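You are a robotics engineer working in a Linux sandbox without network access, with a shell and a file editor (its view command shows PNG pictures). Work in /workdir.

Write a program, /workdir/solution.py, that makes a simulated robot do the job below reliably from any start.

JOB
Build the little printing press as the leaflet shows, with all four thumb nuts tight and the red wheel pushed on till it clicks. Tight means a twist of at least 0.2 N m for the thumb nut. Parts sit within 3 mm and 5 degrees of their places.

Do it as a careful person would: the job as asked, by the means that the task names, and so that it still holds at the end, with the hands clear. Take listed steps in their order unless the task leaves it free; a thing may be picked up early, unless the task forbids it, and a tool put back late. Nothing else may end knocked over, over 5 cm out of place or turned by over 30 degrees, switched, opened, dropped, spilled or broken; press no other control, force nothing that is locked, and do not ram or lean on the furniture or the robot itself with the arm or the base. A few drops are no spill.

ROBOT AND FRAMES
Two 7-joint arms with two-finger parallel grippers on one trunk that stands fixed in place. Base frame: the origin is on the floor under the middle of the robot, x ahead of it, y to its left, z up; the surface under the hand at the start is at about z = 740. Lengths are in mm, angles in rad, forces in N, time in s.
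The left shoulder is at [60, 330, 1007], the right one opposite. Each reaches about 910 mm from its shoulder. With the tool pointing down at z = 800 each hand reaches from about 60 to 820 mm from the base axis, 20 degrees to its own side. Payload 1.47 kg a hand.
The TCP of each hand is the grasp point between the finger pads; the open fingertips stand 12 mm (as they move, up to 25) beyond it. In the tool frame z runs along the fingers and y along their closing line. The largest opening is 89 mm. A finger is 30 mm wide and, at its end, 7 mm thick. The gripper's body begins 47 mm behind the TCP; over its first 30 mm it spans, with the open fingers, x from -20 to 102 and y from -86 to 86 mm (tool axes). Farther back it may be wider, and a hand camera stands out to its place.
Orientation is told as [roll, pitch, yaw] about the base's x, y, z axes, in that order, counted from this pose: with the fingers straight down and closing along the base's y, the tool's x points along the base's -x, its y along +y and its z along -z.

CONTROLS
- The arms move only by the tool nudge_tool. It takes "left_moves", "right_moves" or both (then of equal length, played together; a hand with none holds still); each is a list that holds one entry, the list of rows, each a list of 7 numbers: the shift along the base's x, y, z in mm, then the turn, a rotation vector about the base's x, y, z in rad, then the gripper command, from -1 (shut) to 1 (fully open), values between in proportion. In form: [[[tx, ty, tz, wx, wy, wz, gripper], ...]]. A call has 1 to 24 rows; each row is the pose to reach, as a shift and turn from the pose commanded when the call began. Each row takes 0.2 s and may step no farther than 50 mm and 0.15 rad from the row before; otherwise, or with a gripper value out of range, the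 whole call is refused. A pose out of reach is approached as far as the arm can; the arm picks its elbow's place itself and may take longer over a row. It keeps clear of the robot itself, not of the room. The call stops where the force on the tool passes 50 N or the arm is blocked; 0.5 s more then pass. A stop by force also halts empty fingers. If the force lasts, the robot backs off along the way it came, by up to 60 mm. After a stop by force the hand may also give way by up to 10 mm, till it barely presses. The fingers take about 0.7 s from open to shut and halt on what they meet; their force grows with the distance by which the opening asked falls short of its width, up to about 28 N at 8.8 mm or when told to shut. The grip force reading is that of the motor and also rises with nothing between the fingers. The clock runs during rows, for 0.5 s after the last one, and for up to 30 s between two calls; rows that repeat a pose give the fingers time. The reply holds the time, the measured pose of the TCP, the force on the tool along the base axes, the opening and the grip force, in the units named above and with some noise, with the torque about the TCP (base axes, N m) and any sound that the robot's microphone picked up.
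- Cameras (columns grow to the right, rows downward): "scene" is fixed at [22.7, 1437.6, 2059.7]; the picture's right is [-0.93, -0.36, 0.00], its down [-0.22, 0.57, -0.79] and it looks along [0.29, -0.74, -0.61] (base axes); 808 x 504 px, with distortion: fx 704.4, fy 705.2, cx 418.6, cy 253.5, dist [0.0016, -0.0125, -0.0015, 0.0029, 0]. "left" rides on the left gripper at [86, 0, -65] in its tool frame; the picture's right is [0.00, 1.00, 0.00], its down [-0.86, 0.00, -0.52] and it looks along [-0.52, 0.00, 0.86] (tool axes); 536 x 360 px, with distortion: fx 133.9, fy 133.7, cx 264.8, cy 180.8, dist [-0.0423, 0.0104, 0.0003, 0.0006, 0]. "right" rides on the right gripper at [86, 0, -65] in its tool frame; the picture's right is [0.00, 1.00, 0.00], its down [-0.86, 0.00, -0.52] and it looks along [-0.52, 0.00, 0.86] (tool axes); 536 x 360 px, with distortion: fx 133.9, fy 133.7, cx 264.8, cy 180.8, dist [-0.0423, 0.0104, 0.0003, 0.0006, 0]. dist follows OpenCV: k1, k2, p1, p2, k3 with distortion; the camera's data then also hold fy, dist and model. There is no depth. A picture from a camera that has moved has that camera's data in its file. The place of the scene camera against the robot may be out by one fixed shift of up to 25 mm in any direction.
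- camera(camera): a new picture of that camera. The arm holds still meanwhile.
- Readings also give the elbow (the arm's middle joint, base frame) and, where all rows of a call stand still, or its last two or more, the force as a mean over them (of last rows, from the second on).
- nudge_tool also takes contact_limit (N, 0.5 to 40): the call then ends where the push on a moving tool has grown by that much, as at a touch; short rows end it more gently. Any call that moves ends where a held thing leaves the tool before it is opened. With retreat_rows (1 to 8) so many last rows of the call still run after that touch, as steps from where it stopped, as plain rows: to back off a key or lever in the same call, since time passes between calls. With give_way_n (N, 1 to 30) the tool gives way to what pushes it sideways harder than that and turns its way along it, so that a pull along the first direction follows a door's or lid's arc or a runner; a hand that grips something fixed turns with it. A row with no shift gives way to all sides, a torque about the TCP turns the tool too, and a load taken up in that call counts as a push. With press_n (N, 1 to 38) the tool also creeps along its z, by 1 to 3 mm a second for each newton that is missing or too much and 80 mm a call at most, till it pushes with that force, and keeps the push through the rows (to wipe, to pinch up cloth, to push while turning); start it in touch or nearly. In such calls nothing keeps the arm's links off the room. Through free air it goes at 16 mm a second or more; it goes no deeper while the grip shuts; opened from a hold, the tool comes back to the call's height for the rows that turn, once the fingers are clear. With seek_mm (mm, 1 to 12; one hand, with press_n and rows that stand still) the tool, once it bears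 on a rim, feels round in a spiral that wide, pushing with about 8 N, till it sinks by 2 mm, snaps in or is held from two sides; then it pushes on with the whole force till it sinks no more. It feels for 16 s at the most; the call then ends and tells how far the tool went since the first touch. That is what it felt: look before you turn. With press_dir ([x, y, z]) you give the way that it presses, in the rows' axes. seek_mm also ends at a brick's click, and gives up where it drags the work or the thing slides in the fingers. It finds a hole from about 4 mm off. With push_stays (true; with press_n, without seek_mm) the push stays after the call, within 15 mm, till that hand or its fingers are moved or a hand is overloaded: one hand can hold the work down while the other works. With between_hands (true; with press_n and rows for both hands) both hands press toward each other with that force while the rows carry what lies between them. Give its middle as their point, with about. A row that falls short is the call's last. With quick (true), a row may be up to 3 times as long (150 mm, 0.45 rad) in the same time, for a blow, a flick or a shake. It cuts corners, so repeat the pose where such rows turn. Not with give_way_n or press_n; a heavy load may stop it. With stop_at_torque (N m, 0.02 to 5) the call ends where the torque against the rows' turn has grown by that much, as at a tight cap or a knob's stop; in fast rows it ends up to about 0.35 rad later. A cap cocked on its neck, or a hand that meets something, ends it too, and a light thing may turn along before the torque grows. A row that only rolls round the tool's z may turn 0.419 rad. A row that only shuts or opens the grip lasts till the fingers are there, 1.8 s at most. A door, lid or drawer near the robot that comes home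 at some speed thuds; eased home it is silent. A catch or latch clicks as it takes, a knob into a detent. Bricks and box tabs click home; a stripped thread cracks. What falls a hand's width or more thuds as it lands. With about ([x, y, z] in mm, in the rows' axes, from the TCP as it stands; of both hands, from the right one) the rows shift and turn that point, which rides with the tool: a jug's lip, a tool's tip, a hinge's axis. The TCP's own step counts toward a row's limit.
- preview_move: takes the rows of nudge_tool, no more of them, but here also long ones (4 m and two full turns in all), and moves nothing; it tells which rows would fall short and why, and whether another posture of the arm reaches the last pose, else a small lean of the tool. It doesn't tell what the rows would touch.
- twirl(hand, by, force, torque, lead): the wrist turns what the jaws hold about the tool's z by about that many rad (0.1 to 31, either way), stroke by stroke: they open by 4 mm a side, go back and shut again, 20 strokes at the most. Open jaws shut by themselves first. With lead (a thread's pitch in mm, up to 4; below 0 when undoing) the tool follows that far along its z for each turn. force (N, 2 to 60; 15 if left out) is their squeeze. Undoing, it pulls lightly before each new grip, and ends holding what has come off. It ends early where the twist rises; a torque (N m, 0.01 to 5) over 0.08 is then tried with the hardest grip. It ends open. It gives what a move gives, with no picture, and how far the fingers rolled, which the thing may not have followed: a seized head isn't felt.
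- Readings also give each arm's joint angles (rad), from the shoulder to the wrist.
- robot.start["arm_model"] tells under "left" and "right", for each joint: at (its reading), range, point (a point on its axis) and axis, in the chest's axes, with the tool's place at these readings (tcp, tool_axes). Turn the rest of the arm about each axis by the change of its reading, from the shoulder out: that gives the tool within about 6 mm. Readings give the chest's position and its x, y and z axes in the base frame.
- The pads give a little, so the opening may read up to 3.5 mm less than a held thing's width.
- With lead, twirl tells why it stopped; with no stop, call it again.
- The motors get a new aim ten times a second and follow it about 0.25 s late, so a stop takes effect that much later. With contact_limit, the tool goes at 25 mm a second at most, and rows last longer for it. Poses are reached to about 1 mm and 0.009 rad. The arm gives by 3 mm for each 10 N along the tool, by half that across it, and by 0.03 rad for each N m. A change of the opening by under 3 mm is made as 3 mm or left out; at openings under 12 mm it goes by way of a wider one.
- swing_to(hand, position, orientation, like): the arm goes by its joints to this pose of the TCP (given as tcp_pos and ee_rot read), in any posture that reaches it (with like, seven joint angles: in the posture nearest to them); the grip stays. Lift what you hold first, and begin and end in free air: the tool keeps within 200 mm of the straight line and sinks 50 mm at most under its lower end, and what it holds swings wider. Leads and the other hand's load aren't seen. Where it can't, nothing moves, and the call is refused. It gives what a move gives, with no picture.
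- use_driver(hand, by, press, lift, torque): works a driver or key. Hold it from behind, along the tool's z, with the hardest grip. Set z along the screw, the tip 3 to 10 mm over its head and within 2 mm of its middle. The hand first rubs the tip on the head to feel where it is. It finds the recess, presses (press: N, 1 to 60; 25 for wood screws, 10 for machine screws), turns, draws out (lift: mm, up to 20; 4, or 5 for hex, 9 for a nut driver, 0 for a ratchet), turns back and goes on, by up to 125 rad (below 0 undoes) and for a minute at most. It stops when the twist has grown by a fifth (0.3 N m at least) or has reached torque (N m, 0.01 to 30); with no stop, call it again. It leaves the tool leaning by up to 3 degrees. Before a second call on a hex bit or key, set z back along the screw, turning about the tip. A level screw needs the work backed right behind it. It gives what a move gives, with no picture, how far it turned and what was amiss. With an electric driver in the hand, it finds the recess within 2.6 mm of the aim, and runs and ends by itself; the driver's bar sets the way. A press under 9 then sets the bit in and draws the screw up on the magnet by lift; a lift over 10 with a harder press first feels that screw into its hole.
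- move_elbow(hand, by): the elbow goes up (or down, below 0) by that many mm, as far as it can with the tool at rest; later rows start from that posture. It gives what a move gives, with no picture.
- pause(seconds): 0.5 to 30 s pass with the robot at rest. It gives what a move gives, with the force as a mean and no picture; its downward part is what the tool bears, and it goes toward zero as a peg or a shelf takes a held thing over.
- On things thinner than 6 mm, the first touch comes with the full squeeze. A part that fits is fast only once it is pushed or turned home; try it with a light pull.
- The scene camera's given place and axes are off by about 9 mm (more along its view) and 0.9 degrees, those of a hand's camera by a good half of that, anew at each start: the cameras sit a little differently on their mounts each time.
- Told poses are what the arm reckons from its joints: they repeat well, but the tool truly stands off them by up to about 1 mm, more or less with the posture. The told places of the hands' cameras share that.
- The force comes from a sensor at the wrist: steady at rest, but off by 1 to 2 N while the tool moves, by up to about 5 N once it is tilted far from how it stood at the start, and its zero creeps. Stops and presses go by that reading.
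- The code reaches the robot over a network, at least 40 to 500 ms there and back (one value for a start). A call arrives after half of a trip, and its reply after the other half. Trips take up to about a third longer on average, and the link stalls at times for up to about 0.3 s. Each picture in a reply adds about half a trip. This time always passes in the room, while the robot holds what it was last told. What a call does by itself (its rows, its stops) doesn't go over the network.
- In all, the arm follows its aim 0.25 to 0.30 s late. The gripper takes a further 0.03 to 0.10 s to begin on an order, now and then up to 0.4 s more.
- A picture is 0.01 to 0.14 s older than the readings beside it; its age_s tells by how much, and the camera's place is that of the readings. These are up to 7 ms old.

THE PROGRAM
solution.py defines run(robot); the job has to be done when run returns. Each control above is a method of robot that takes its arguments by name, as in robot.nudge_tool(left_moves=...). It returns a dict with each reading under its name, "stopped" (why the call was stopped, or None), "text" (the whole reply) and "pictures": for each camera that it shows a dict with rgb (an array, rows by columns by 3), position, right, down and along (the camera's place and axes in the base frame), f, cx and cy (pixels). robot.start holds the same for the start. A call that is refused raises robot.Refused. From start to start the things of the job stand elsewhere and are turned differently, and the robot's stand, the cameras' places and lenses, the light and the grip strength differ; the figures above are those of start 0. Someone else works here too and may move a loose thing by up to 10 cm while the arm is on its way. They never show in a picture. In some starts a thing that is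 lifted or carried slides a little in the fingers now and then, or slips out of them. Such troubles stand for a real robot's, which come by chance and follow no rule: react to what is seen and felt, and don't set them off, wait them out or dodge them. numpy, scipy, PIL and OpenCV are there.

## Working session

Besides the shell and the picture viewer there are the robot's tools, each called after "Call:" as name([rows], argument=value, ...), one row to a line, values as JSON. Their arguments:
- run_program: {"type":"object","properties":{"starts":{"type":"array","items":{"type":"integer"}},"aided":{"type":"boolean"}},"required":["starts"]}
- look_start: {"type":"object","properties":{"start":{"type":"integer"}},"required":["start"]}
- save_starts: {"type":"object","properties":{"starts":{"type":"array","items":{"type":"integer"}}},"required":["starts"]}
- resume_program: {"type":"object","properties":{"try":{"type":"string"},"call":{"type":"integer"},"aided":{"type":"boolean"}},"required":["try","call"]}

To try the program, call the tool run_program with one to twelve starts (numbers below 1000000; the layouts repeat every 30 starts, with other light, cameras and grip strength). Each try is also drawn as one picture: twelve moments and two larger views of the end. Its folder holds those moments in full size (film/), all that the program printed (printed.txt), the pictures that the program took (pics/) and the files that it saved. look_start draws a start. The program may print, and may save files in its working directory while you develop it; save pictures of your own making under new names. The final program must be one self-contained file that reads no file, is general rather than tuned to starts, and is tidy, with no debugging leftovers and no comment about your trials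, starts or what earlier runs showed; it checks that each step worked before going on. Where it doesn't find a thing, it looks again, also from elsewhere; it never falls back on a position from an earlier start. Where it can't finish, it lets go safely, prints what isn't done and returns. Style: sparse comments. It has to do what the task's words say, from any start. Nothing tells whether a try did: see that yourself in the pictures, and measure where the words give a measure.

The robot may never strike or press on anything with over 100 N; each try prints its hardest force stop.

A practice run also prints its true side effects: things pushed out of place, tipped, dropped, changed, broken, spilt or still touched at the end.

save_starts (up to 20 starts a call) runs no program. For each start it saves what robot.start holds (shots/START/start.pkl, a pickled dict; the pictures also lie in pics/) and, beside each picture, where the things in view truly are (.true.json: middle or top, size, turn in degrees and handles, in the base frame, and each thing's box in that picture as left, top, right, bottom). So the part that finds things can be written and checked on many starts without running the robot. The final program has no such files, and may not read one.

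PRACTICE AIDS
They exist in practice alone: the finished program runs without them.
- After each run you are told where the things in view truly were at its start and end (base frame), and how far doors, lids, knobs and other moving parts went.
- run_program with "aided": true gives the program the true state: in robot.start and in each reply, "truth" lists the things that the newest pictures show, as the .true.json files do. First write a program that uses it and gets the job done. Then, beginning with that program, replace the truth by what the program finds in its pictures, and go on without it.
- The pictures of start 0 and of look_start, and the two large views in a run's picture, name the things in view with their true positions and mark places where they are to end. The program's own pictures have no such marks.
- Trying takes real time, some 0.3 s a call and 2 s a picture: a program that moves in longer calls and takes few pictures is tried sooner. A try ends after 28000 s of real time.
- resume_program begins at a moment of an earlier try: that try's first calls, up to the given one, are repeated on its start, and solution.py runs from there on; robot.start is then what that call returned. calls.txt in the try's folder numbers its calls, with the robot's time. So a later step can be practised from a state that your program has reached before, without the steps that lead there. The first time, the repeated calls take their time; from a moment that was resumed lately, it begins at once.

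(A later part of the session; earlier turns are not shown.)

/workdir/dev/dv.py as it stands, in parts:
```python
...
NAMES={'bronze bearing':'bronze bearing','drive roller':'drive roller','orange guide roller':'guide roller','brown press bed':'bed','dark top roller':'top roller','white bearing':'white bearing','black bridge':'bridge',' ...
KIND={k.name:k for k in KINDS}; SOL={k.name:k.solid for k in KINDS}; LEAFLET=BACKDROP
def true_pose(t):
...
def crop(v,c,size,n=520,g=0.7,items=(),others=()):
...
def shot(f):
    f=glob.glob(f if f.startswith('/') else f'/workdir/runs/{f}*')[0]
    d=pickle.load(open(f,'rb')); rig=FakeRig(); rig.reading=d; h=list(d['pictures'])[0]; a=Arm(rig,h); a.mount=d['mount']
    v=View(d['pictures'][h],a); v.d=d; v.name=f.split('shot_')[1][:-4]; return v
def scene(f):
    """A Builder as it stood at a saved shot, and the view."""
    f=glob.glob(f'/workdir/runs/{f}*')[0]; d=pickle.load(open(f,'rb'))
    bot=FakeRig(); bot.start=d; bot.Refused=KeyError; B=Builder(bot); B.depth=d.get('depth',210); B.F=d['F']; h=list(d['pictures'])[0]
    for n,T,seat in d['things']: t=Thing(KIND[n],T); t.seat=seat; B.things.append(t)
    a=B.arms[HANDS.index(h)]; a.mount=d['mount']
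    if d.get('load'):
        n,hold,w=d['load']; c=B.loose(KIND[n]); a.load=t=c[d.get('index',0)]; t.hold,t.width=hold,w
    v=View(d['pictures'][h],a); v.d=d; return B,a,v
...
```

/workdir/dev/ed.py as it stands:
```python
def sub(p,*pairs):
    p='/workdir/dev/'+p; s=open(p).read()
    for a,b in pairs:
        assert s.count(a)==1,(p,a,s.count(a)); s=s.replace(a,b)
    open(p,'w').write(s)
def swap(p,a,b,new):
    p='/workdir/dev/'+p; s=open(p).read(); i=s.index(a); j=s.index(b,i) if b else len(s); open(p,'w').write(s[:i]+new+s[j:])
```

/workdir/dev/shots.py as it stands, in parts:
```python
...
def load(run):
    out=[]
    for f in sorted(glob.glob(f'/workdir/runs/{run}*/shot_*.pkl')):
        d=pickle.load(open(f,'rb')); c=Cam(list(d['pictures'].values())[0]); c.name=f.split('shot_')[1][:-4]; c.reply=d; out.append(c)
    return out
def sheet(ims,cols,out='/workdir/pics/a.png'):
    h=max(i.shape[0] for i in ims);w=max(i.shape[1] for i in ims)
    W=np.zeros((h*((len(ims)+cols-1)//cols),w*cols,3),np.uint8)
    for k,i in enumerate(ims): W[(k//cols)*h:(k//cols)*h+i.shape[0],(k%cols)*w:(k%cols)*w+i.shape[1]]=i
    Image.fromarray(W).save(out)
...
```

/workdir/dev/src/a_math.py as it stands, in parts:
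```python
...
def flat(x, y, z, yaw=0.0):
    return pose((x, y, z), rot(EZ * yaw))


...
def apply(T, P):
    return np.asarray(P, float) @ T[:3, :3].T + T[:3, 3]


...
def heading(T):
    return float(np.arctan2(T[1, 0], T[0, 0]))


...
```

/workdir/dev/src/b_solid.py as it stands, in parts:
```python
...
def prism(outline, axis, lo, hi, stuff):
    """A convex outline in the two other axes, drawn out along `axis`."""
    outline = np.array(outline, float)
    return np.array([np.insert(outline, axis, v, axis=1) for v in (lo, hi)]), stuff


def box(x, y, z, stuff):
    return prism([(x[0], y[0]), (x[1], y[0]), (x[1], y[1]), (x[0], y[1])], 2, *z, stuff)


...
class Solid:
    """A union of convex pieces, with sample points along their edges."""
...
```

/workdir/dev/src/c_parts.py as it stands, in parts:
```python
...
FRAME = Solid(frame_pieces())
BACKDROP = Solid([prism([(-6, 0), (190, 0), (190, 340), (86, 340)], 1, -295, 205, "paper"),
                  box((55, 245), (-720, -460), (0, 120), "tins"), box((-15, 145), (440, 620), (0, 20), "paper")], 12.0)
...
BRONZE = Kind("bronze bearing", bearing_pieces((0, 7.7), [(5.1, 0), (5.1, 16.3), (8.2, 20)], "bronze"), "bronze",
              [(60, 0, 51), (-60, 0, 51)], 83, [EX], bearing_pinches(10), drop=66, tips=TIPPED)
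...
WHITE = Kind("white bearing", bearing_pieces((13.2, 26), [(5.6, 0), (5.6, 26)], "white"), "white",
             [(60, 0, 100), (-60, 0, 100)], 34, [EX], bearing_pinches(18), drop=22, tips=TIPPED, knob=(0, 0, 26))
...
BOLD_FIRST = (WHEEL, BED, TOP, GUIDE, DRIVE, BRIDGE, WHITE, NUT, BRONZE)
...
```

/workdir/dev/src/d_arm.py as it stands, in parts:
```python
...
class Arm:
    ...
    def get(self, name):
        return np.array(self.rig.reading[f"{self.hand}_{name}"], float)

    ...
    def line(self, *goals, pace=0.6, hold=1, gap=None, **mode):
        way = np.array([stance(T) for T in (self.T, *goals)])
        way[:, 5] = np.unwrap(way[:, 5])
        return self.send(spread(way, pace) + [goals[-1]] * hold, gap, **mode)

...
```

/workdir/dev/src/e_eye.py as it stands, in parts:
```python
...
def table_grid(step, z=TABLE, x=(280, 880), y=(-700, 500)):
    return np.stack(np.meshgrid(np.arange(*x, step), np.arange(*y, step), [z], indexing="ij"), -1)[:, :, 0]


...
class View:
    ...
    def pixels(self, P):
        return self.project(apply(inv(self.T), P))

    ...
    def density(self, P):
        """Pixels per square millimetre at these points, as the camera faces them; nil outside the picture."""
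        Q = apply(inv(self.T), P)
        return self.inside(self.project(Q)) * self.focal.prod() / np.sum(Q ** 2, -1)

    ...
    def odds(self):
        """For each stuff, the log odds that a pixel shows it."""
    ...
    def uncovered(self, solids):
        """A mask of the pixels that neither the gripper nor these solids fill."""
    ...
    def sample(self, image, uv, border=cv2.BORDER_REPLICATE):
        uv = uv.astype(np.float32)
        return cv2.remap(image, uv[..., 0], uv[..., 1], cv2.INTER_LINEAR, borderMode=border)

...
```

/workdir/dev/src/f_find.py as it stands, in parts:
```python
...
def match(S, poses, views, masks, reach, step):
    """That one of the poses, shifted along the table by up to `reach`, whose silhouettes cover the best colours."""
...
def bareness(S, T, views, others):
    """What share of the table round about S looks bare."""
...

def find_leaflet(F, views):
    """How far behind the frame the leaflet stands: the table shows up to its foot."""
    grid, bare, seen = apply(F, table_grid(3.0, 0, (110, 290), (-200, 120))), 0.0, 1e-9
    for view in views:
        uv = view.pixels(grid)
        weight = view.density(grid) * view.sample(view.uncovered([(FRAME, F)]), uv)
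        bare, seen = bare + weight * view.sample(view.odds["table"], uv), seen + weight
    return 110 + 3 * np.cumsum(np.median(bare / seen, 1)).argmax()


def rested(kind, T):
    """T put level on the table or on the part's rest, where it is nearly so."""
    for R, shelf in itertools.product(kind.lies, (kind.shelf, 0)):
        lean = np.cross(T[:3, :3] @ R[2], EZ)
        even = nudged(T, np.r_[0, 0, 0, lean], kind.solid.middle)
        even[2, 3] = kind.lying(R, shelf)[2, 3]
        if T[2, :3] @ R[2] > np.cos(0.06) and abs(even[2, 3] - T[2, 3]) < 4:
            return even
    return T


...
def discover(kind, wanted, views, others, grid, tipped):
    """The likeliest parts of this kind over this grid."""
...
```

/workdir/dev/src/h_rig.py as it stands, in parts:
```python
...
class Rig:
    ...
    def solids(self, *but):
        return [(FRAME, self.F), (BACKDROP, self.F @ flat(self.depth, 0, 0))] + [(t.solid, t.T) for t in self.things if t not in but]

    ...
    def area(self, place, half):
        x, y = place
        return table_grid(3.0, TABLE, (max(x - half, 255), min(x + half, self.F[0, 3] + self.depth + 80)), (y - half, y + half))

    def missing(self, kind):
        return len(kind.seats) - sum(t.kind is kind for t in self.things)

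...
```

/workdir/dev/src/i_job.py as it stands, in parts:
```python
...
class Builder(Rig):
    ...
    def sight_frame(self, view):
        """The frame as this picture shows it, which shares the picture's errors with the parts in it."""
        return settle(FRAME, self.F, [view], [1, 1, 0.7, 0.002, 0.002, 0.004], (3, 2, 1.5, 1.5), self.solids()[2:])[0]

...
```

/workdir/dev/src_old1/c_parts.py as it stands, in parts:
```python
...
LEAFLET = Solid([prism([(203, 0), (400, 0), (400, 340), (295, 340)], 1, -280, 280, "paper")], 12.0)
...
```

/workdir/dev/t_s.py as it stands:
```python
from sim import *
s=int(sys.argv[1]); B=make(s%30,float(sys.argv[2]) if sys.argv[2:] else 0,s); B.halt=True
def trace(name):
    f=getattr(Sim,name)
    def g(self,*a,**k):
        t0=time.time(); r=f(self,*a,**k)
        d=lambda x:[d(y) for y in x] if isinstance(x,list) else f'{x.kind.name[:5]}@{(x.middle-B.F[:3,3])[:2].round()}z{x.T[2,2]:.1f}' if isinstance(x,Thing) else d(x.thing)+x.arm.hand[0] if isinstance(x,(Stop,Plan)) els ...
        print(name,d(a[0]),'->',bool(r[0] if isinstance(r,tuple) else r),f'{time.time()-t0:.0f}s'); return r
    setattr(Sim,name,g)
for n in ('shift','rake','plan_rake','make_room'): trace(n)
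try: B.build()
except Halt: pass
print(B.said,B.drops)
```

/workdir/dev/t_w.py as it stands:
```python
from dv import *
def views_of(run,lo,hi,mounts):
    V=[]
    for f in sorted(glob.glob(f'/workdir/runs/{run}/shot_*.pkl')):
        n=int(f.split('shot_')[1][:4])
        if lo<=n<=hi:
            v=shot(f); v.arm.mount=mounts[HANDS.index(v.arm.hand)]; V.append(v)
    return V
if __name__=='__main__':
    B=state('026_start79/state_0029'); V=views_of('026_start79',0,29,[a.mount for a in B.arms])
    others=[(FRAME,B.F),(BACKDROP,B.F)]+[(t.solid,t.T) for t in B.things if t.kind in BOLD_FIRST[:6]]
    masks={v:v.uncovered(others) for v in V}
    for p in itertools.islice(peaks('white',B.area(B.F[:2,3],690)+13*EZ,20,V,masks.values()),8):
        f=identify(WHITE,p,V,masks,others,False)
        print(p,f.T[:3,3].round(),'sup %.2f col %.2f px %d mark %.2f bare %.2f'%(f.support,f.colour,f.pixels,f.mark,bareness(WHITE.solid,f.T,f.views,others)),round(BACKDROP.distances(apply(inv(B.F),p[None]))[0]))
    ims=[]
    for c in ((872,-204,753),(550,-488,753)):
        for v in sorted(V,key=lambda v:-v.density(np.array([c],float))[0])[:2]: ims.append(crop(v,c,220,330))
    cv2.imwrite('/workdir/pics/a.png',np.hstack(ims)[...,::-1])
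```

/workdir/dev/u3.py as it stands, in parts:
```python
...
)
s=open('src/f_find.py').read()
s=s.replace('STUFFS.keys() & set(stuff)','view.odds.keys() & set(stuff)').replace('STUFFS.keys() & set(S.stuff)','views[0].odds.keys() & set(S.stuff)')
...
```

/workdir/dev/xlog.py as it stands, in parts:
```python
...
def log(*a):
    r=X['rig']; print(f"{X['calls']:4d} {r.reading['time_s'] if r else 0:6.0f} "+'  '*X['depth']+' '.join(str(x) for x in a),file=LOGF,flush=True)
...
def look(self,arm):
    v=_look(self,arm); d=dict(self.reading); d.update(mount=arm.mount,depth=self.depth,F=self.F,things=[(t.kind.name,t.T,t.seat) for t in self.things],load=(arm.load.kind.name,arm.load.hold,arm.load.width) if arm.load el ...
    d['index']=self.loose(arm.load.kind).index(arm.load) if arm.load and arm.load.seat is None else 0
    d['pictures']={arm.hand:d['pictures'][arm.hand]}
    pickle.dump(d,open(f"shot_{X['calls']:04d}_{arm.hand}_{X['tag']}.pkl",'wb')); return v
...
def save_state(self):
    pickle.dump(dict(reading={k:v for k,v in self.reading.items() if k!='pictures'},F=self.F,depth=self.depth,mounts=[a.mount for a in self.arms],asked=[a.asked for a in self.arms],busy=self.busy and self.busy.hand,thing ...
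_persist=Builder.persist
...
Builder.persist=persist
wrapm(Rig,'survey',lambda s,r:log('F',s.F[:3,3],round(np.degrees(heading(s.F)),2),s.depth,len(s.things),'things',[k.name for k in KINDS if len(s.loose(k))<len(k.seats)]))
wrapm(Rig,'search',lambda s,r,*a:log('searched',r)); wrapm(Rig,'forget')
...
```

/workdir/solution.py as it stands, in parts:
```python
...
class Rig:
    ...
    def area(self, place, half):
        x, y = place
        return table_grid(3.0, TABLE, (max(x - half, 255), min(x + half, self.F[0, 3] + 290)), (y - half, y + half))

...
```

```bash
cd /workdir/dev; cat > t_near.py <<'E'
from t_w import *
import os,re
runs=sorted(r for r in glob.glob('/workdir/runs/*') if glob.glob(r+'/shot_*search_near*'))
for run in runs[int(sys.argv[1])::2]:
    name=os.path.basename(run); L=open(run+'/log.txt').read().splitlines()
    sv=[f for f in sorted(glob.glob(run+'/shot_*survey*'))]; depth=None
    for i,l in enumerate(L):
        m=re.match(r'\s*(\d+)\s+\d+\s+search_near \[(.*)\]',l)
        if not m: continue
        lo=int(m[1]); p=np.array(m[2].split(),float)
        hi=next((int(x.split()[0]) for x in L[i+1:] if re.match(r'\s*\d+\s+\d+\s+near',x)),None)
        fs=[f for f in sorted(glob.glob(run+'/shot_*search_near*')) if hi and lo<int(f.split('shot_')[1][:4])<=hi]
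        if len(fs)<2: continue
        B,a,_=scene(fs[0].split('runs/')[1]); V=[shot(f) for f in fs]
        if depth is None and sv: depth=find_leaflet(B.F,views_of(name,0,int(sv[-1].split('shot_')[1][:4]),[np.eye(4)]*2))
        B.depth=depth or 205
        truth={tuple(t['centre']):NAMES.get(t['name']) for v in V for t in v.d.get('truth',[])}
        out=[]
        for kind in filter(B.missing,BOLD_FIRST):
            for x in discover(kind,B.missing(kind)+1,V,B.solids(),B.area(p,300),True):
                c=apply(x.T,kind.solid.middle); ok=any(n==kind.name and np.linalg.norm(np.array(t)-c)<14 for t,n in truth.items())
                out.append(f"{kind.name[:6]} {'T' if ok else 'FALSE' if truth else '?'} {x.mark:.2f} (s{x.support:.2f} c{x.colour:.1f} px{x.pixels:.0f} d{np.linalg.norm(c[:2]-p):.0f})")
        print(name[:3],name[9:],lo,out,flush=True)
E
export OMP_NUM_THREADS=1 OPENBLAS_NUM_THREADS=1; (python t_near.py 0 > o0.txt 2>&1 &  python t_near.py 1 > o1.txt 2>&1; wait); cat o0.txt o1.txt | cut -c1-200
```

```text
021 30 52 ['thumb  T 0.37 (s0.57 c2.7 px296 d13)']
021 42 600 ['white  T 0.27 (s0.47 c2.8 px707 d43)']
021 42 1019 ['white  ? 0.41 (s0.61 c2.9 px685 d75)']
022 31 31 ['white  T 0.24 (s0.44 c3.0 px685 d0)']
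022 31 241 ['white  T 0.25 (s0.45 c3.0 px678 d3)']
022 31 257 ['white  T 0.28 (s0.48 c3.0 px678 d3)']
022 42 60 ['bronze T 0.52 (s0.72 c2.3 px549 d1)', 'bronze FALSE 0.39 (s0.66 c1.4 px101 d195)']
022 42 72 ['bronze T 0.52 (s0.72 c2.3 px550 d0)', 'bronze FALSE 0.37 (s0.64 c1.4 px102 d203)']
022 42 82 ['bronze T 0.57 (s0.77 c2.3 px551 d0)', 'bronze FALSE 0.36 (s0.65 c1.3 px99 d198)']
022 42 92 ['bronze T 0.53 (s0.73 c2.4 px549 d0)', 'bronze FALSE 0.40 (s0.68 c1.4 px99 d205)']
022 42 102 ['bronze T 0.53 (s0.73 c2.4 px548 d0)', 'bronze FALSE 0.37 (s0.67 c1.2 px99 d207)']
022 42 112 ['bronze T 0.56 (s0.76 c2.3 px552 d0)', 'bronze FALSE 0.31 (s0.60 c1.3 px106 d191)']
022 42 124 ['bronze T 0.54 (s0.74 c2.4 px550 d0)', 'bronze FALSE 0.39 (s0.66 c1.4 px98 d205)']
022 42 134 ['bronze T 0.50 (s0.70 c2.3 px551 d0)', 'bronze FALSE 0.35 (s0.65 c1.3 px98 d203)']
022 42 144 ['bronze T 0.53 (s0.73 c2.3 px549 d0)', 'bronze FALSE 0.39 (s0.66 c1.4 px98 d198)']
022 42 154 ['bronze T 0.57 (s0.77 c2.2 px551 d0)', 'bronze FALSE 0.38 (s0.66 c1.4 px100 d195)']
022 42 164 ['bronze T 0.55 (s0.75 c2.3 px551 d0)', 'bronze FALSE 0.41 (s0.70 c1.3 px94 d210)']
022 42 174 ['bronze T 0.54 (s0.74 c2.3 px547 d0)', 'bronze FALSE 0.37 (s0.64 c1.4 px97 d208)']
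022 42 186 ['bronze T 0.55 (s0.75 c2.3 px552 d1)', 'bronze FALSE 0.39 (s0.69 c1.2 px96 d198)']
022 42 196 ['bronze T 0.55 (s0.75 c2.3 px550 d0)', 'bronze FALSE 0.32 (s0.63 c1.2 px96 d206)']
022 58 53 ['bronze T 0.46 (s0.66 c2.0 px521 d5)', 'bronze FALSE 0.15 (s0.36 c1.7 px173 d229)']
022 58 194 ['bed T 0.57 (s0.77 c2.8 px8874 d10)']
026 74 466 ['thumb  T 0.55 (s0.75 c2.3 px480 d41)']
026 74 548 ['thumb  T 0.62 (s0.82 c2.7 px474 d18)']
026 81 228 ['white  T 0.44 (s0.64 c3.0 px746 d59)']
021 32 37 ['white  T 0.47 (s0.67 c2.9 px690 d17)']
021 32 250 ['bridge T 0.59 (s0.79 c2.6 px1803 d2)']
021 32 484 ['thumb  T 0.58 (s0.78 c2.5 px271 d153)']
021 32 492 ['thumb  T 0.67 (s0.87 c2.5 px448 d0)']
022 30 49 ['thumb  T 0.33 (s0.53 c2.4 px316 d11)']
022 30 344 ['white  T 0.46 (s0.66 c2.9 px557 d74)']
022 36 30 ['bronze T 0.21 (s0.41 c2.7 px494 d58)']
022 36 214 ['white  T 0.32 (s0.52 c2.8 px610 d0)', 'white  T 0.28 (s0.48 c2.6 px321 d240)']
022 36 223 ['white  T 0.31 (s0.51 c2.6 px325 d240)']
022 36 229 ['white  T 0.34 (s0.54 c2.8 px663 d1)']
022 48 143 ['thumb  T 0.59 (s0.79 c2.8 px491 d1)']
026 63 350 ['thumb  T 0.54 (s0.74 c2.6 px387 d100)']
026 79 281 ['white  FALSE 0.32 (s0.52 c2.7 px171 d164)', 'white  FALSE 0.24 (s0.44 c2.6 px91 d193)']
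026 79 350 ['white  FALSE 0.30 (s0.50 c2.4 px130 d126)', 'white  FALSE 0.22 (s0.42 c2.8 px202 d94)']
026 79 384 ['white  FALSE 0.27 (s0.47 c2.1 px105 d106)', 'white  FALSE 0.21 (s0.41 c2.8 px233 d87)']
026 79 407 ['white  FALSE 0.27 (s0.47 c2.4 px128 d113)', 'white  FALSE 0.24 (s0.44 c2.7 px228 d81)']
026 79 431 ['white  FALSE 0.24 (s0.44 c2.7 px217 d81)', 'white  FALSE 0.23 (s0.43 c2.2 px129 d115)']
026 79 474 ['white  FALSE 0.24 (s0.44 c2.7 px191 d87)', 'white  FALSE 0.23 (s0.43 c2.6 px115 d120)']
026 79 495 ['white  FALSE 0.26 (s0.46 c2.8 px148 d94)', 'white  FALSE 0.26 (s0.46 c2.5 px116 d123)']
026 79 510 ['white  FALSE 0.30 (s0.55 c1.9 px129 d39)', 'white  FALSE 0.23 (s0.43 c2.9 px280 d3)']
026 79 517 []
026 79 547 []
026 79 563 []
026 79 578 []
026 79 593 []
```

```bash
cd /workdir/dev; cat > t_n2.py <<'E'
from t_w import *
ims=[]
for name,lo,hi,p,kind in (('026_start79',281,290,None,WHITE),('026_start79',384,391,(895,-277),WHITE),('026_start79',510,517,(902,-360),WHITE),('022_start42',60,68,None,BRONZE)):
    run='/workdir/runs/'+name
    L=open(run+'/log.txt').read().splitlines()
    p=[np.array(l.split('[')[1].strip(']').split(),float) for l in L if 'search_near' in l and int(l.split()[0])==lo][0]
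    fs=[f for f in sorted(glob.glob(run+'/shot_*search_near*')) if lo<int(f.split('shot_')[1][:4])<=hi]
    B,a,_=scene(fs[0].split('runs/')[1]); V=[shot(f) for f in fs]
    sv=sorted(glob.glob(run+'/shot_*survey*')); B.depth=find_leaflet(B.F,views_of(name,0,int(sv[-1].split('shot_')[1][:4]),[np.eye(4)]*2))
    for x in discover(kind,2,V,B.solids(),B.area(p,300),True):
        c=apply(x.T,kind.solid.middle); print(name,B.depth,B.F[:2,3],p,c.round(),round(x.mark,2),len(x.views),bareness(kind.solid,x.T,x.views,B.solids()))
        ims.append(crop(x.views[0],c,200,260,0.7,[(kind.solid,x.T)],B.solids()))
sheet(ims,4,'/workdir/pics/a.png')
E
python t_n2.py
```

```text
026_start79 167 [700.53 -48.44] [ 872. -204.] [ 886. -367.  748.] 0.32 2 1.0000000000000002
026_start79 167 [700.53 -48.44] [ 872. -204.] [ 932. -388.  749.] 0.24 1 0.9052292010784763
026_start79 167 [700.53 -48.44] [ 895. -277.] [ 934. -375.  749.] 0.27 1 0.946209890893858
026_start79 167 [700.53 -48.44] [ 895. -277.] [ 895. -364.  755.] 0.21 2 1.0000000000000002
026_start79 167 [700.53 -48.44] [ 902. -360.] [ 941. -366.  759.] 0.3 1 0.35091146776397963
026_start79 167 [700.53 -48.44] [ 902. -360.] [ 903. -363.  755.] 0.23 2 0.9182856450880272
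022_start42 227 [ 700.26 -100.92] [592.   1.] [592.   2. 750.] 0.57 2 1.0
022_start42 227 [ 700.26 -100.92] [592.   1.] [751. 112. 748.] 0.22 1 1.0
```

View /workdir/pics/a.png

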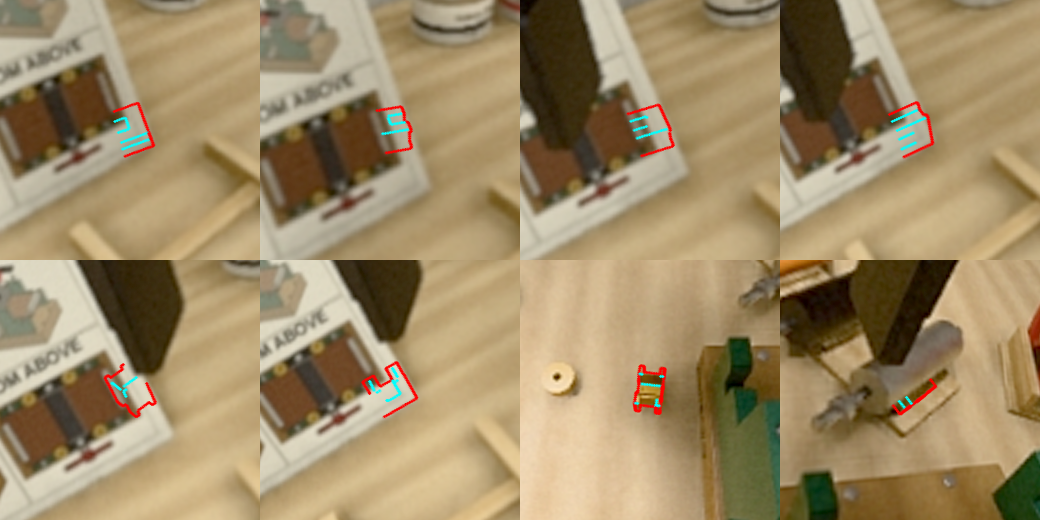

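```bash
cd /workdir/dev; cat t_leaf3.py; ls /workdir/shots | head -50 | tr '\n' ' '; python - <<'E'
import json,glob
f=sorted(glob.glob('/workdir/shots/19/pics/*true.json'))
print(f)
for x in f:
    d=json.load(open(x)); d=d if isinstance(d,list) else d.get('things',d)
    print([ (t['name'],t.get('centre'),t.get('size'),t.get('yaw')) for t in d if t['name'] not in ('thumb nut','bronze bearing','white bearing','black bridge')])
    break
E
```

```text
from t_w import *
import os
for run in sorted(glob.glob('/workdir/runs/02[26]_*')):
    run=os.path.basename(run); f=sorted(glob.glob(f'/workdir/runs/{run}/state_*'))[0]; n=int(f[-8:-4]); d=pickle.load(open(f,'rb'))
    V=views_of(run,0,n,d['mounts']); print(run,int(run[9:])%30,len(V),(find_leaflet(d['F'],V)-d['F'])[0,3].round())
0 1 10 11 12 13 14 15 16 17 18 19 2 20 21 22 23 24 25 26 27 28 29 3 4 5 6 7 8 9 ['/workdir/shots/19/pics/000_left.true.json', '/workdir/shots/19/pics/000_right.true.json', '/workdir/shots/19/pics/000_scene.true.json']
[('drive roller', [629.0, 169.0, 766.0], [36.0, 36.0, 170.0], -94.0), ('dark top roller', [649.0, 243.0, 768.0], [40.0, 40.0, 142.0], -94.0), ('orange guide roller', [654.0, 309.0, 757.0], [18.0, 18.0, 142.0], -94.0), ('orange guide roller', [658.0, 359.0, 757.0], [18.0, 18.0, 142.0], -94.0), ('brown press bed', [785.0, -346.0, 767.0], [220.0, 106.0, 22.0], -88.0), ('red hand wheel', [812.0, 54.0, 798.0], [105.0, 104.0, 22.0], -87.0)]
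```

```bash
cd /workdir/dev; cat > t_leaf4.py <<'E'
from t_w import *
import os
ims=[];seen=set()
for run in sorted(glob.glob('/workdir/runs/02[126]_*'))[::-1]:
    run=os.path.basename(run); lay=int(run[9:])%30
    if lay in seen: continue
    st=sorted(glob.glob(f'/workdir/runs/{run}/state_*'))
    if not st: continue
    seen.add(lay); n=int(st[0][-8:-4]); d=pickle.load(open(st[0],'rb'))
    V=views_of(run,0,n,d['mounts']); F=d['F']; dep=find_leaflet(F,V)
    xs=np.arange(330,60,-2.); ys=np.arange(420,-620,-2.)
    G=apply(F,np.stack(np.meshgrid(xs,ys,[0],indexing='ij'),-1)[:,:,0]); st=[]
    for v in V:
        uv=v.pixels(G); w=v.density(G)*v.sample(v.uncovered([(FRAME,F)]),uv); st.append((w,v.sample(v.rgb,uv)))
    im=sum(w[...,None]**2*i for w,i in st)/(sum(w**2 for w,i in st)[...,None]+1e-9); im=gam((np.clip(im,0,1)*255).astype(np.uint8),0.8)
    for y in (-295,205): cv2.line(im,(int((420-y)/2),0),(int((420-y)/2),135),(255,0,0),1)
    cv2.line(im,(0,int((330-dep)/2)),(520,int((330-dep)/2)),(0,0,255),1)
    cv2.putText(im,f'{lay} {np.degrees(heading(F)):.0f} {F[0,3]:.0f} {F[1,3]:.0f}',(2,130),0,0.5,(0,0,255),1); ims.append(im)
sheet(ims,3,'/workdir/pics/a.png')
E
python t_leaf4.py
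```

```text
(no output)
```

View /workdir/pics/a.png

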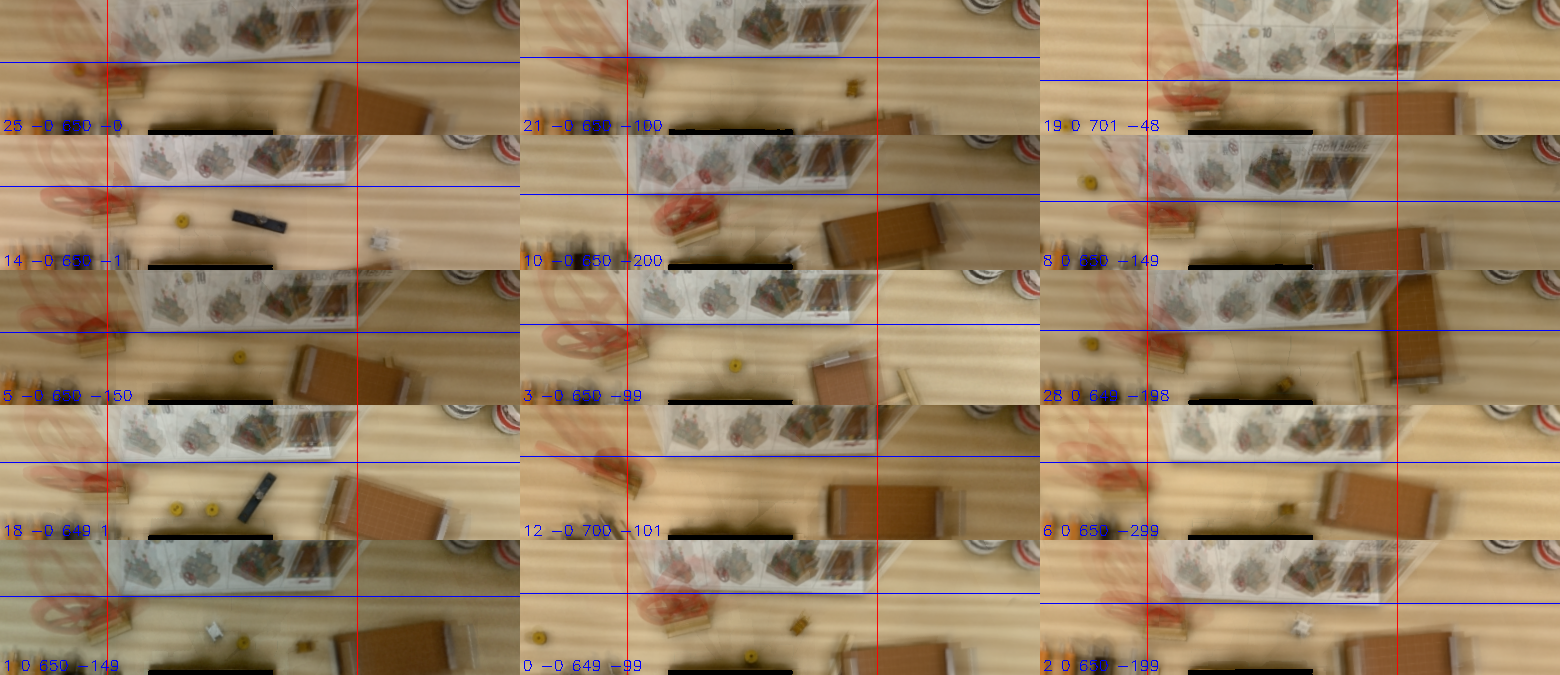

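```bash
cd /workdir/dev; cat ed.py; grep -n "depth\|BACKDROP" src/*.py sim.py t_r.py t_s.py | cut -c1-200; cat sim.py
```

```text
def sub(p,*pairs):
    p='/workdir/dev/'+p; s=open(p).read()
    for a,b in pairs:
        assert s.count(a)==1,(p,a,s.count(a)); s=s.replace(a,b)
    open(p,'w').write(s)
def swap(p,a,b,new):
    p='/workdir/dev/'+p; s=open(p).read(); i=s.index(a); j=s.index(b,i) if b else len(s); open(p,'w').write(s[:i]+new+s[j:])
src/c_parts.py:65:BACKDROP = Solid([prism([(-6, 0), (190, 0), (190, 340), (86, 340)], 1, -295, 205, "paper"),
src/h_rig.py:12:        self.lost, self.slots, self.clicked, self.depth = [], [], False, 200
src/h_rig.py:30:        return [(FRAME, self.F), (BACKDROP, self.F @ flat(self.depth, 0, 0))] + [(t.solid, t.T) for t in self.things if t not in but]
src/h_rig.py:111:        self.depth = find_leaflet(self.F, views)
src/h_rig.py:121:        return table_grid(3.0, TABLE, (max(x - half, 255), min(x + half, self.F[0, 3] + self.depth + 80)), (y - half, y + half))
sim.py:82:    rig,arms,F,things=world(s); bot=Bot(rig.reading); B=Sim(bot); bot.B=B; B.F=F; B.depth={19:170}.get(s,210); B.things=things; B.said=[]; B.troubles=B.takes=0; B.strokes=[]; B.drops=[]; B.s
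"""Kinematic stand-in for the robot: checks planning and routing only."""
from truthworld import *
class Bot:
    class Refused(Exception): pass
    def __init__(s,reading): s.start=reading; s.n=0
    def state(s,arm,T,q,gap=None):
        h=arm.hand; r={'stopped':None,'text':'',f'{h}_tcp_pos':T[:3,3],f'{h}_ee_rot':Rotation.from_matrix(T[:3,:3]@DOWN).as_euler('xyz'),f'{h}_joint angles':q}
        if gap is not None: r[f'{h}_finger_gap']=gap
        return r
    def nudge_tool(s,left_moves=None,right_moves=None,**mode):
        s.n+=1; B=s.B; arm=B.arms[left_moves is None]; rows=np.array((left_moves or right_moves)[0]); T0=arm.T; q=arm.q; last=T0; text=''
        assert 1<=len(rows)<=24
        for r in rows:
            T=pose(T0[:3,3]+r[:3],rot(r[3:6])@T0[:3,:3]); d=apart(T,last)
            if d[0]>50 or d[1]>0.15: B.say('ROW TOO LONG',d)
            q2,f=arm.solve(q,T)
            if f is None or np.any(q2<arm.limits[:,0]) or np.any(q2>arm.limits[:,1]): B.say('UNREACHABLE',stance(T),B.step); text='out of reach'; break
            q=q2; last=T
            if mode.get('contact_limit',15)==15 and 'stop_at_torque' not in mode and d[0]>0.1 and B.F is not None:
                ob=[o for o in B.obstacles(arm.load,B.near)]
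                c=clearance([(gripper(round(arm.gap))[0],T)],ob,2)
                if c<0.3 and 'push' not in B.step: B.say('HAND HITS',round(c,1),stance(T),B.step)
        gap=(rows[-1,6]+1)/2*OPEN
        if arm.load: gap=arm.gap
        elif gap<0.5 and B.pinch: gap=B.pinch
        return {**s.state(arm,last,q,gap),'text':text}
    def swing_to(s,hand,position,like,orientation):
        s.n+=1; arm=s.B.arms[HANDS.index(hand)]; s.B.swings+=1
        return s.state(arm,pose(position,Rotation.from_euler('xyz',orientation).as_matrix()@DOWN),np.array(like))
class Sim(Builder):
    near=pinch=None; step=''; swings=0; slip=0
    def say(s,*a):
        m=' '.join(map(str,a))
        if sum(x[:12]==m[:12] for x in s.said)<3: s.said.append(m)
    def look(s,arm): return None
    def survey(s):
        for arm in s.arms: arm.swing(s.parking(arm))
        for arm in s.arms:
            if len(s.round_trip(arm))<4: s.say('few views',arm.hand)
    def search(s,kinds): s.follow_up(); return True
    def forget(s,t): pass
    def sight_loose(s,*a): pass
    def sight_load(s,arm,view): arm.load.T=arm.T@arm.load.hold; return 1
    def sight_frame(s,view): return s.F
    def confirm(s,t): pass
    def gauge(s,*a): return np.zeros(3),1,3
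    def centre_bed(s): pass
    def feel_in(s,arm,tool,start,end): arm.creep(shifted(tool,arm.load.kind.way*max(end,0))); return tool
    def take(s,plan,lift=28):
        s.step='take '+plan.thing.kind.name; s.pinch=plan.width; s.near=plan.thing; s.takes+=1
        try: super().take(plan,lift)
        finally: s.pinch=None
        t=plan.thing
        if lift and s.rng.random()<s.slip:
            kind=t.kind; k=s.rng.integers(len(kind.lies)); m=t.middle*(1,1,0); plan.arm.load=None
            for _ in range(300):
                T=flat(*(m+np.r_[s.rng.normal(size=2)*(60 if kind.rest else 35),0]),s.rng.uniform(0,6.28))@kind.lying(kind.lies[k])
                if clearance([(t.solid,shifted(T,4*EZ))],s.obstacles(t),3)>2 and T[0,3]>280: break
            t.T=T; s.drops.append(f'{kind.name[:3]}{k}@{(t.middle-s.F[:3,3])[:2].round()}'); raise Trouble('slip')
    def set_in(s,plan,seat): s.step='set_in '+plan.thing.kind.name; super().set_in(plan,seat)
    def set_down(s,arm,T,drop=0):
        s.step='set_down '+arm.load.kind.name; t=arm.load; super().set_down(arm,T,drop)
        t.T=shifted(t.kind.lying(t.T[:3,:3],t.kind.shelf*(T[2,3]-t.kind.lying(T[:3,:3])[2,3]>t.kind.shelf-2)),t.middle*(1,1,0))
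    def push_home(s,t):
        s.step='push '+t.kind.name; s.near=t
        try: super().push_home(t)
        except Trouble as e:
            if 'does not go home' not in str(e): raise
            s.busy.shunned.pop()
    def tighten(s,nut):
        s.step='tighten'; s.near=nut; arm,stroke=s.plan_stroke(nut); s.travel(arm,shifted(stroke[0],28*EZ),33); arm.creep(shifted(stroke[0],6*EZ)); arm.send(stroke[1:],stop_at_torque=1); arm.line(shifted(arm.T,30*EZ)); s.strokes.append(len(stroke))
    def persist(s,step,*a):
        def f(*a):
            try: return step(*a)
            except Trouble as e:
                if str(e)!='slip': s.say('!!',e,'|',s.step); s.troubles+=1
                if s.halt and str(e)!='slip': raise Halt
                raise
        return super().persist(f,*a)
class Halt(Exception): pass
def make(s,slip=0,seed=0):
    rig,arms,F,things=world(s); bot=Bot(rig.reading); B=Sim(bot); bot.B=B; B.F=F; B.depth={19:170}.get(s,210); B.things=things; B.said=[]; B.troubles=B.takes=0; B.strokes=[]; B.drops=[]; B.slip=slip; B.rng=np.random.default_rng([s,seed]); B.halt=False
    for t in things:
        if t.kind.rest: B.rests.append((t.kind.rest,flat(*t.T[:2,3],TABLE,heading(t.T)))); B.slots.append((t.kind,t.T))
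    for k in KINDS:
        while B.missing(k):
            t=Thing(k,k.lying(np.eye(3))); t.T=shifted(t.T,B.free_spots(t,vec(450,0))[0]); B.things.append(t)
    return B
if __name__=='__main__':
    for s in eval(sys.argv[1]):
        B=make(s%30,float(sys.argv[2]) if sys.argv[2:] else 0,s); t0=time.time(); end='ok'
        try: B.build(); B.step='park'; B.persist(B.park)
        except Stuck as e: end=f'STUCK {e} {B.open[:1] and B.open[0][0].name}'
        print(s,end,f'cpu {time.time()-t0:.0f} takes {B.takes} swings {B.swings} troubles {B.troubles} stroke {min(B.strokes,default=0)}',*(B.drops if end!='ok' else []),flush=True)
        for m in B.said[:6]: print('     ',m[:130])
```

```bash
cd /workdir/dev; python - <<'E'
from ed import *
swap('src/c_parts.py','BACKDROP = Solid','RACK = ','''LEAFLET = Solid([prism([(-6, 0), (190, 0), (190, 340), (86, 340)], 1, -235, 235, "paper")], 12.0)
STORES = Solid([box((255, 445), (-720, -460), (0, 120), "tins"), box((185, 345), (440, 620), (0, 20), "paper")], 12.0)
''')
sub('src/h_rig.py',('self.lost, self.slots, self.clicked, self.depth = [], [], False, 200','self.lost, self.slots, self.clicked, self.leaflet = [], [], False, flat(200, -60, 0)'),
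('        return [(FRAME, self.F), (BACKDROP, self.F @ flat(self.depth, 0, 0))] + [(t.solid, t.T) for t in self.things if t not in but]',
'''        fixed = [(FRAME, self.F), (LEAFLET, self.F @ self.leaflet), (STORES, self.F)]
        return fixed + [(t.solid, t.T) for t in self.things if t not in but]'''),
('self.depth = find_leaflet','self.leaflet = find_leaflet'),
('self.F[0, 3] + self.depth + 80','self.F[0, 3] + 290'))
swap('src/f_find.py','def find_leaflet','def rested','''def find_leaflet(F, views):
    """Where the leaflet stands from the frame: the table shows up to its foot, and its paper from there on."""
    grid, table, paper, seen = apply(F, table_grid(3.0, 0, (110, 290), (-420, 300))), 0.0, 0.0, 1e-9
    for view in views:
        uv = view.pixels(grid)
        weight = view.density(grid) * view.sample(view.uncovered([(FRAME, F)]), uv)
        table, seen = table + weight * view.sample(view.odds["table"], uv), seen + weight
        paper += weight * view.sample(view.odds["white"], uv)
    foot = np.cumsum(np.median((table / seen)[:, 73:180], 1)).argmax()
    middle = np.convolve((paper / seen)[foot:foot + 8].mean(0), np.ones(143), "same").argmax()
    return flat(110 + 3 * foot, 3 * middle - 420, 0)


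''')
sub('src/i_job.py',('self.solids()[2:]','self.solids()[3:]'))
sub('xlog.py',('depth=self.depth,F=self.F,things','leaflet=self.leaflet,F=self.F,things'),('F=self.F,depth=self.depth,','F=self.F,leaflet=self.leaflet,'),('s.depth,len','s.leaflet[:2,3],len'))
s=open('dv.py').read().replace("B.depth=d.get('depth',210)","B.leaflet=d.get('leaflet',flat(210,-60,0))").replace("; LEAFLET=BACKDROP",""); open('dv.py','w').write(s)
sub('sim.py',('B.depth={19:170}.get(s,210)','B.leaflet=flat(170,-110,0) if s==19 else flat(210,-60,0)'))
s=open('t_leaf4.py').read().replace("dep=find_leaflet(F,V)","dep,yc=find_leaflet(F,V)[:2,3]").replace("for y in (-295,205)","for y in (yc-235,yc+235)"); open('t_leaf4.py','w').write(s)
for f in ('t_near.py','t_n2.py','t_mark.py'):
    s=open(f).read().replace('B.depth=depth or 205','B.leaflet=B.leaflet if depth is None else depth').replace('B.depth=','B.leaflet='); open(f,'w').write(s)
E
grep -n "BACKDROP\|\.depth" *.py src/*.py | cut -c1-100; python t_leaf4.py
```

```text
t_find.py:5:    V=[v for v in views if 'start' not in v.name]; solids=[(FRAME,F),(BACKDROP,F)]; t0=t
t_lab2.py:30:    F=B.sight_frame(v); S=[(FRAME,F),(BACKDROP,F)]; U=[]; items=[]
t_lab2.py:52:        out[f]=(v.arm.mount,F,[(k.name,T) for k,T in items],labels(v,[(FRAME,F),(BACKDR
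t_n2.py:11:        c=apply(x.T,kind.solid.middle); print(name,B.depth,B.F[:2,3],p,c.round(),round(x.
t_sup.py:9:        v=shot(f); v.arm.mount=mount; base=[(FRAME,F),(BACKDROP,F)]; v.d=None
t_w.py:11:    others=[(FRAME,B.F),(BACKDROP,B.F)]+[(t.solid,t.T) for t in B.things if t.kind in BOLD
t_w.py:15:        print(p,f.T[:3,3].round(),'sup %.2f col %.2f px %d mark %.2f bare %.2f'%(f.support
u3.py:6:BACKDROP = Solid([prism([(203, 0), (400, 0), (400, 340), (295, 340)], 1, -310, 220, "paper")
u3.py:250:sub('dv.py',('''SOL={k:Solid(v) for k,v in SHAPES.items()}''','''KIND={k.name:k for k in K
```

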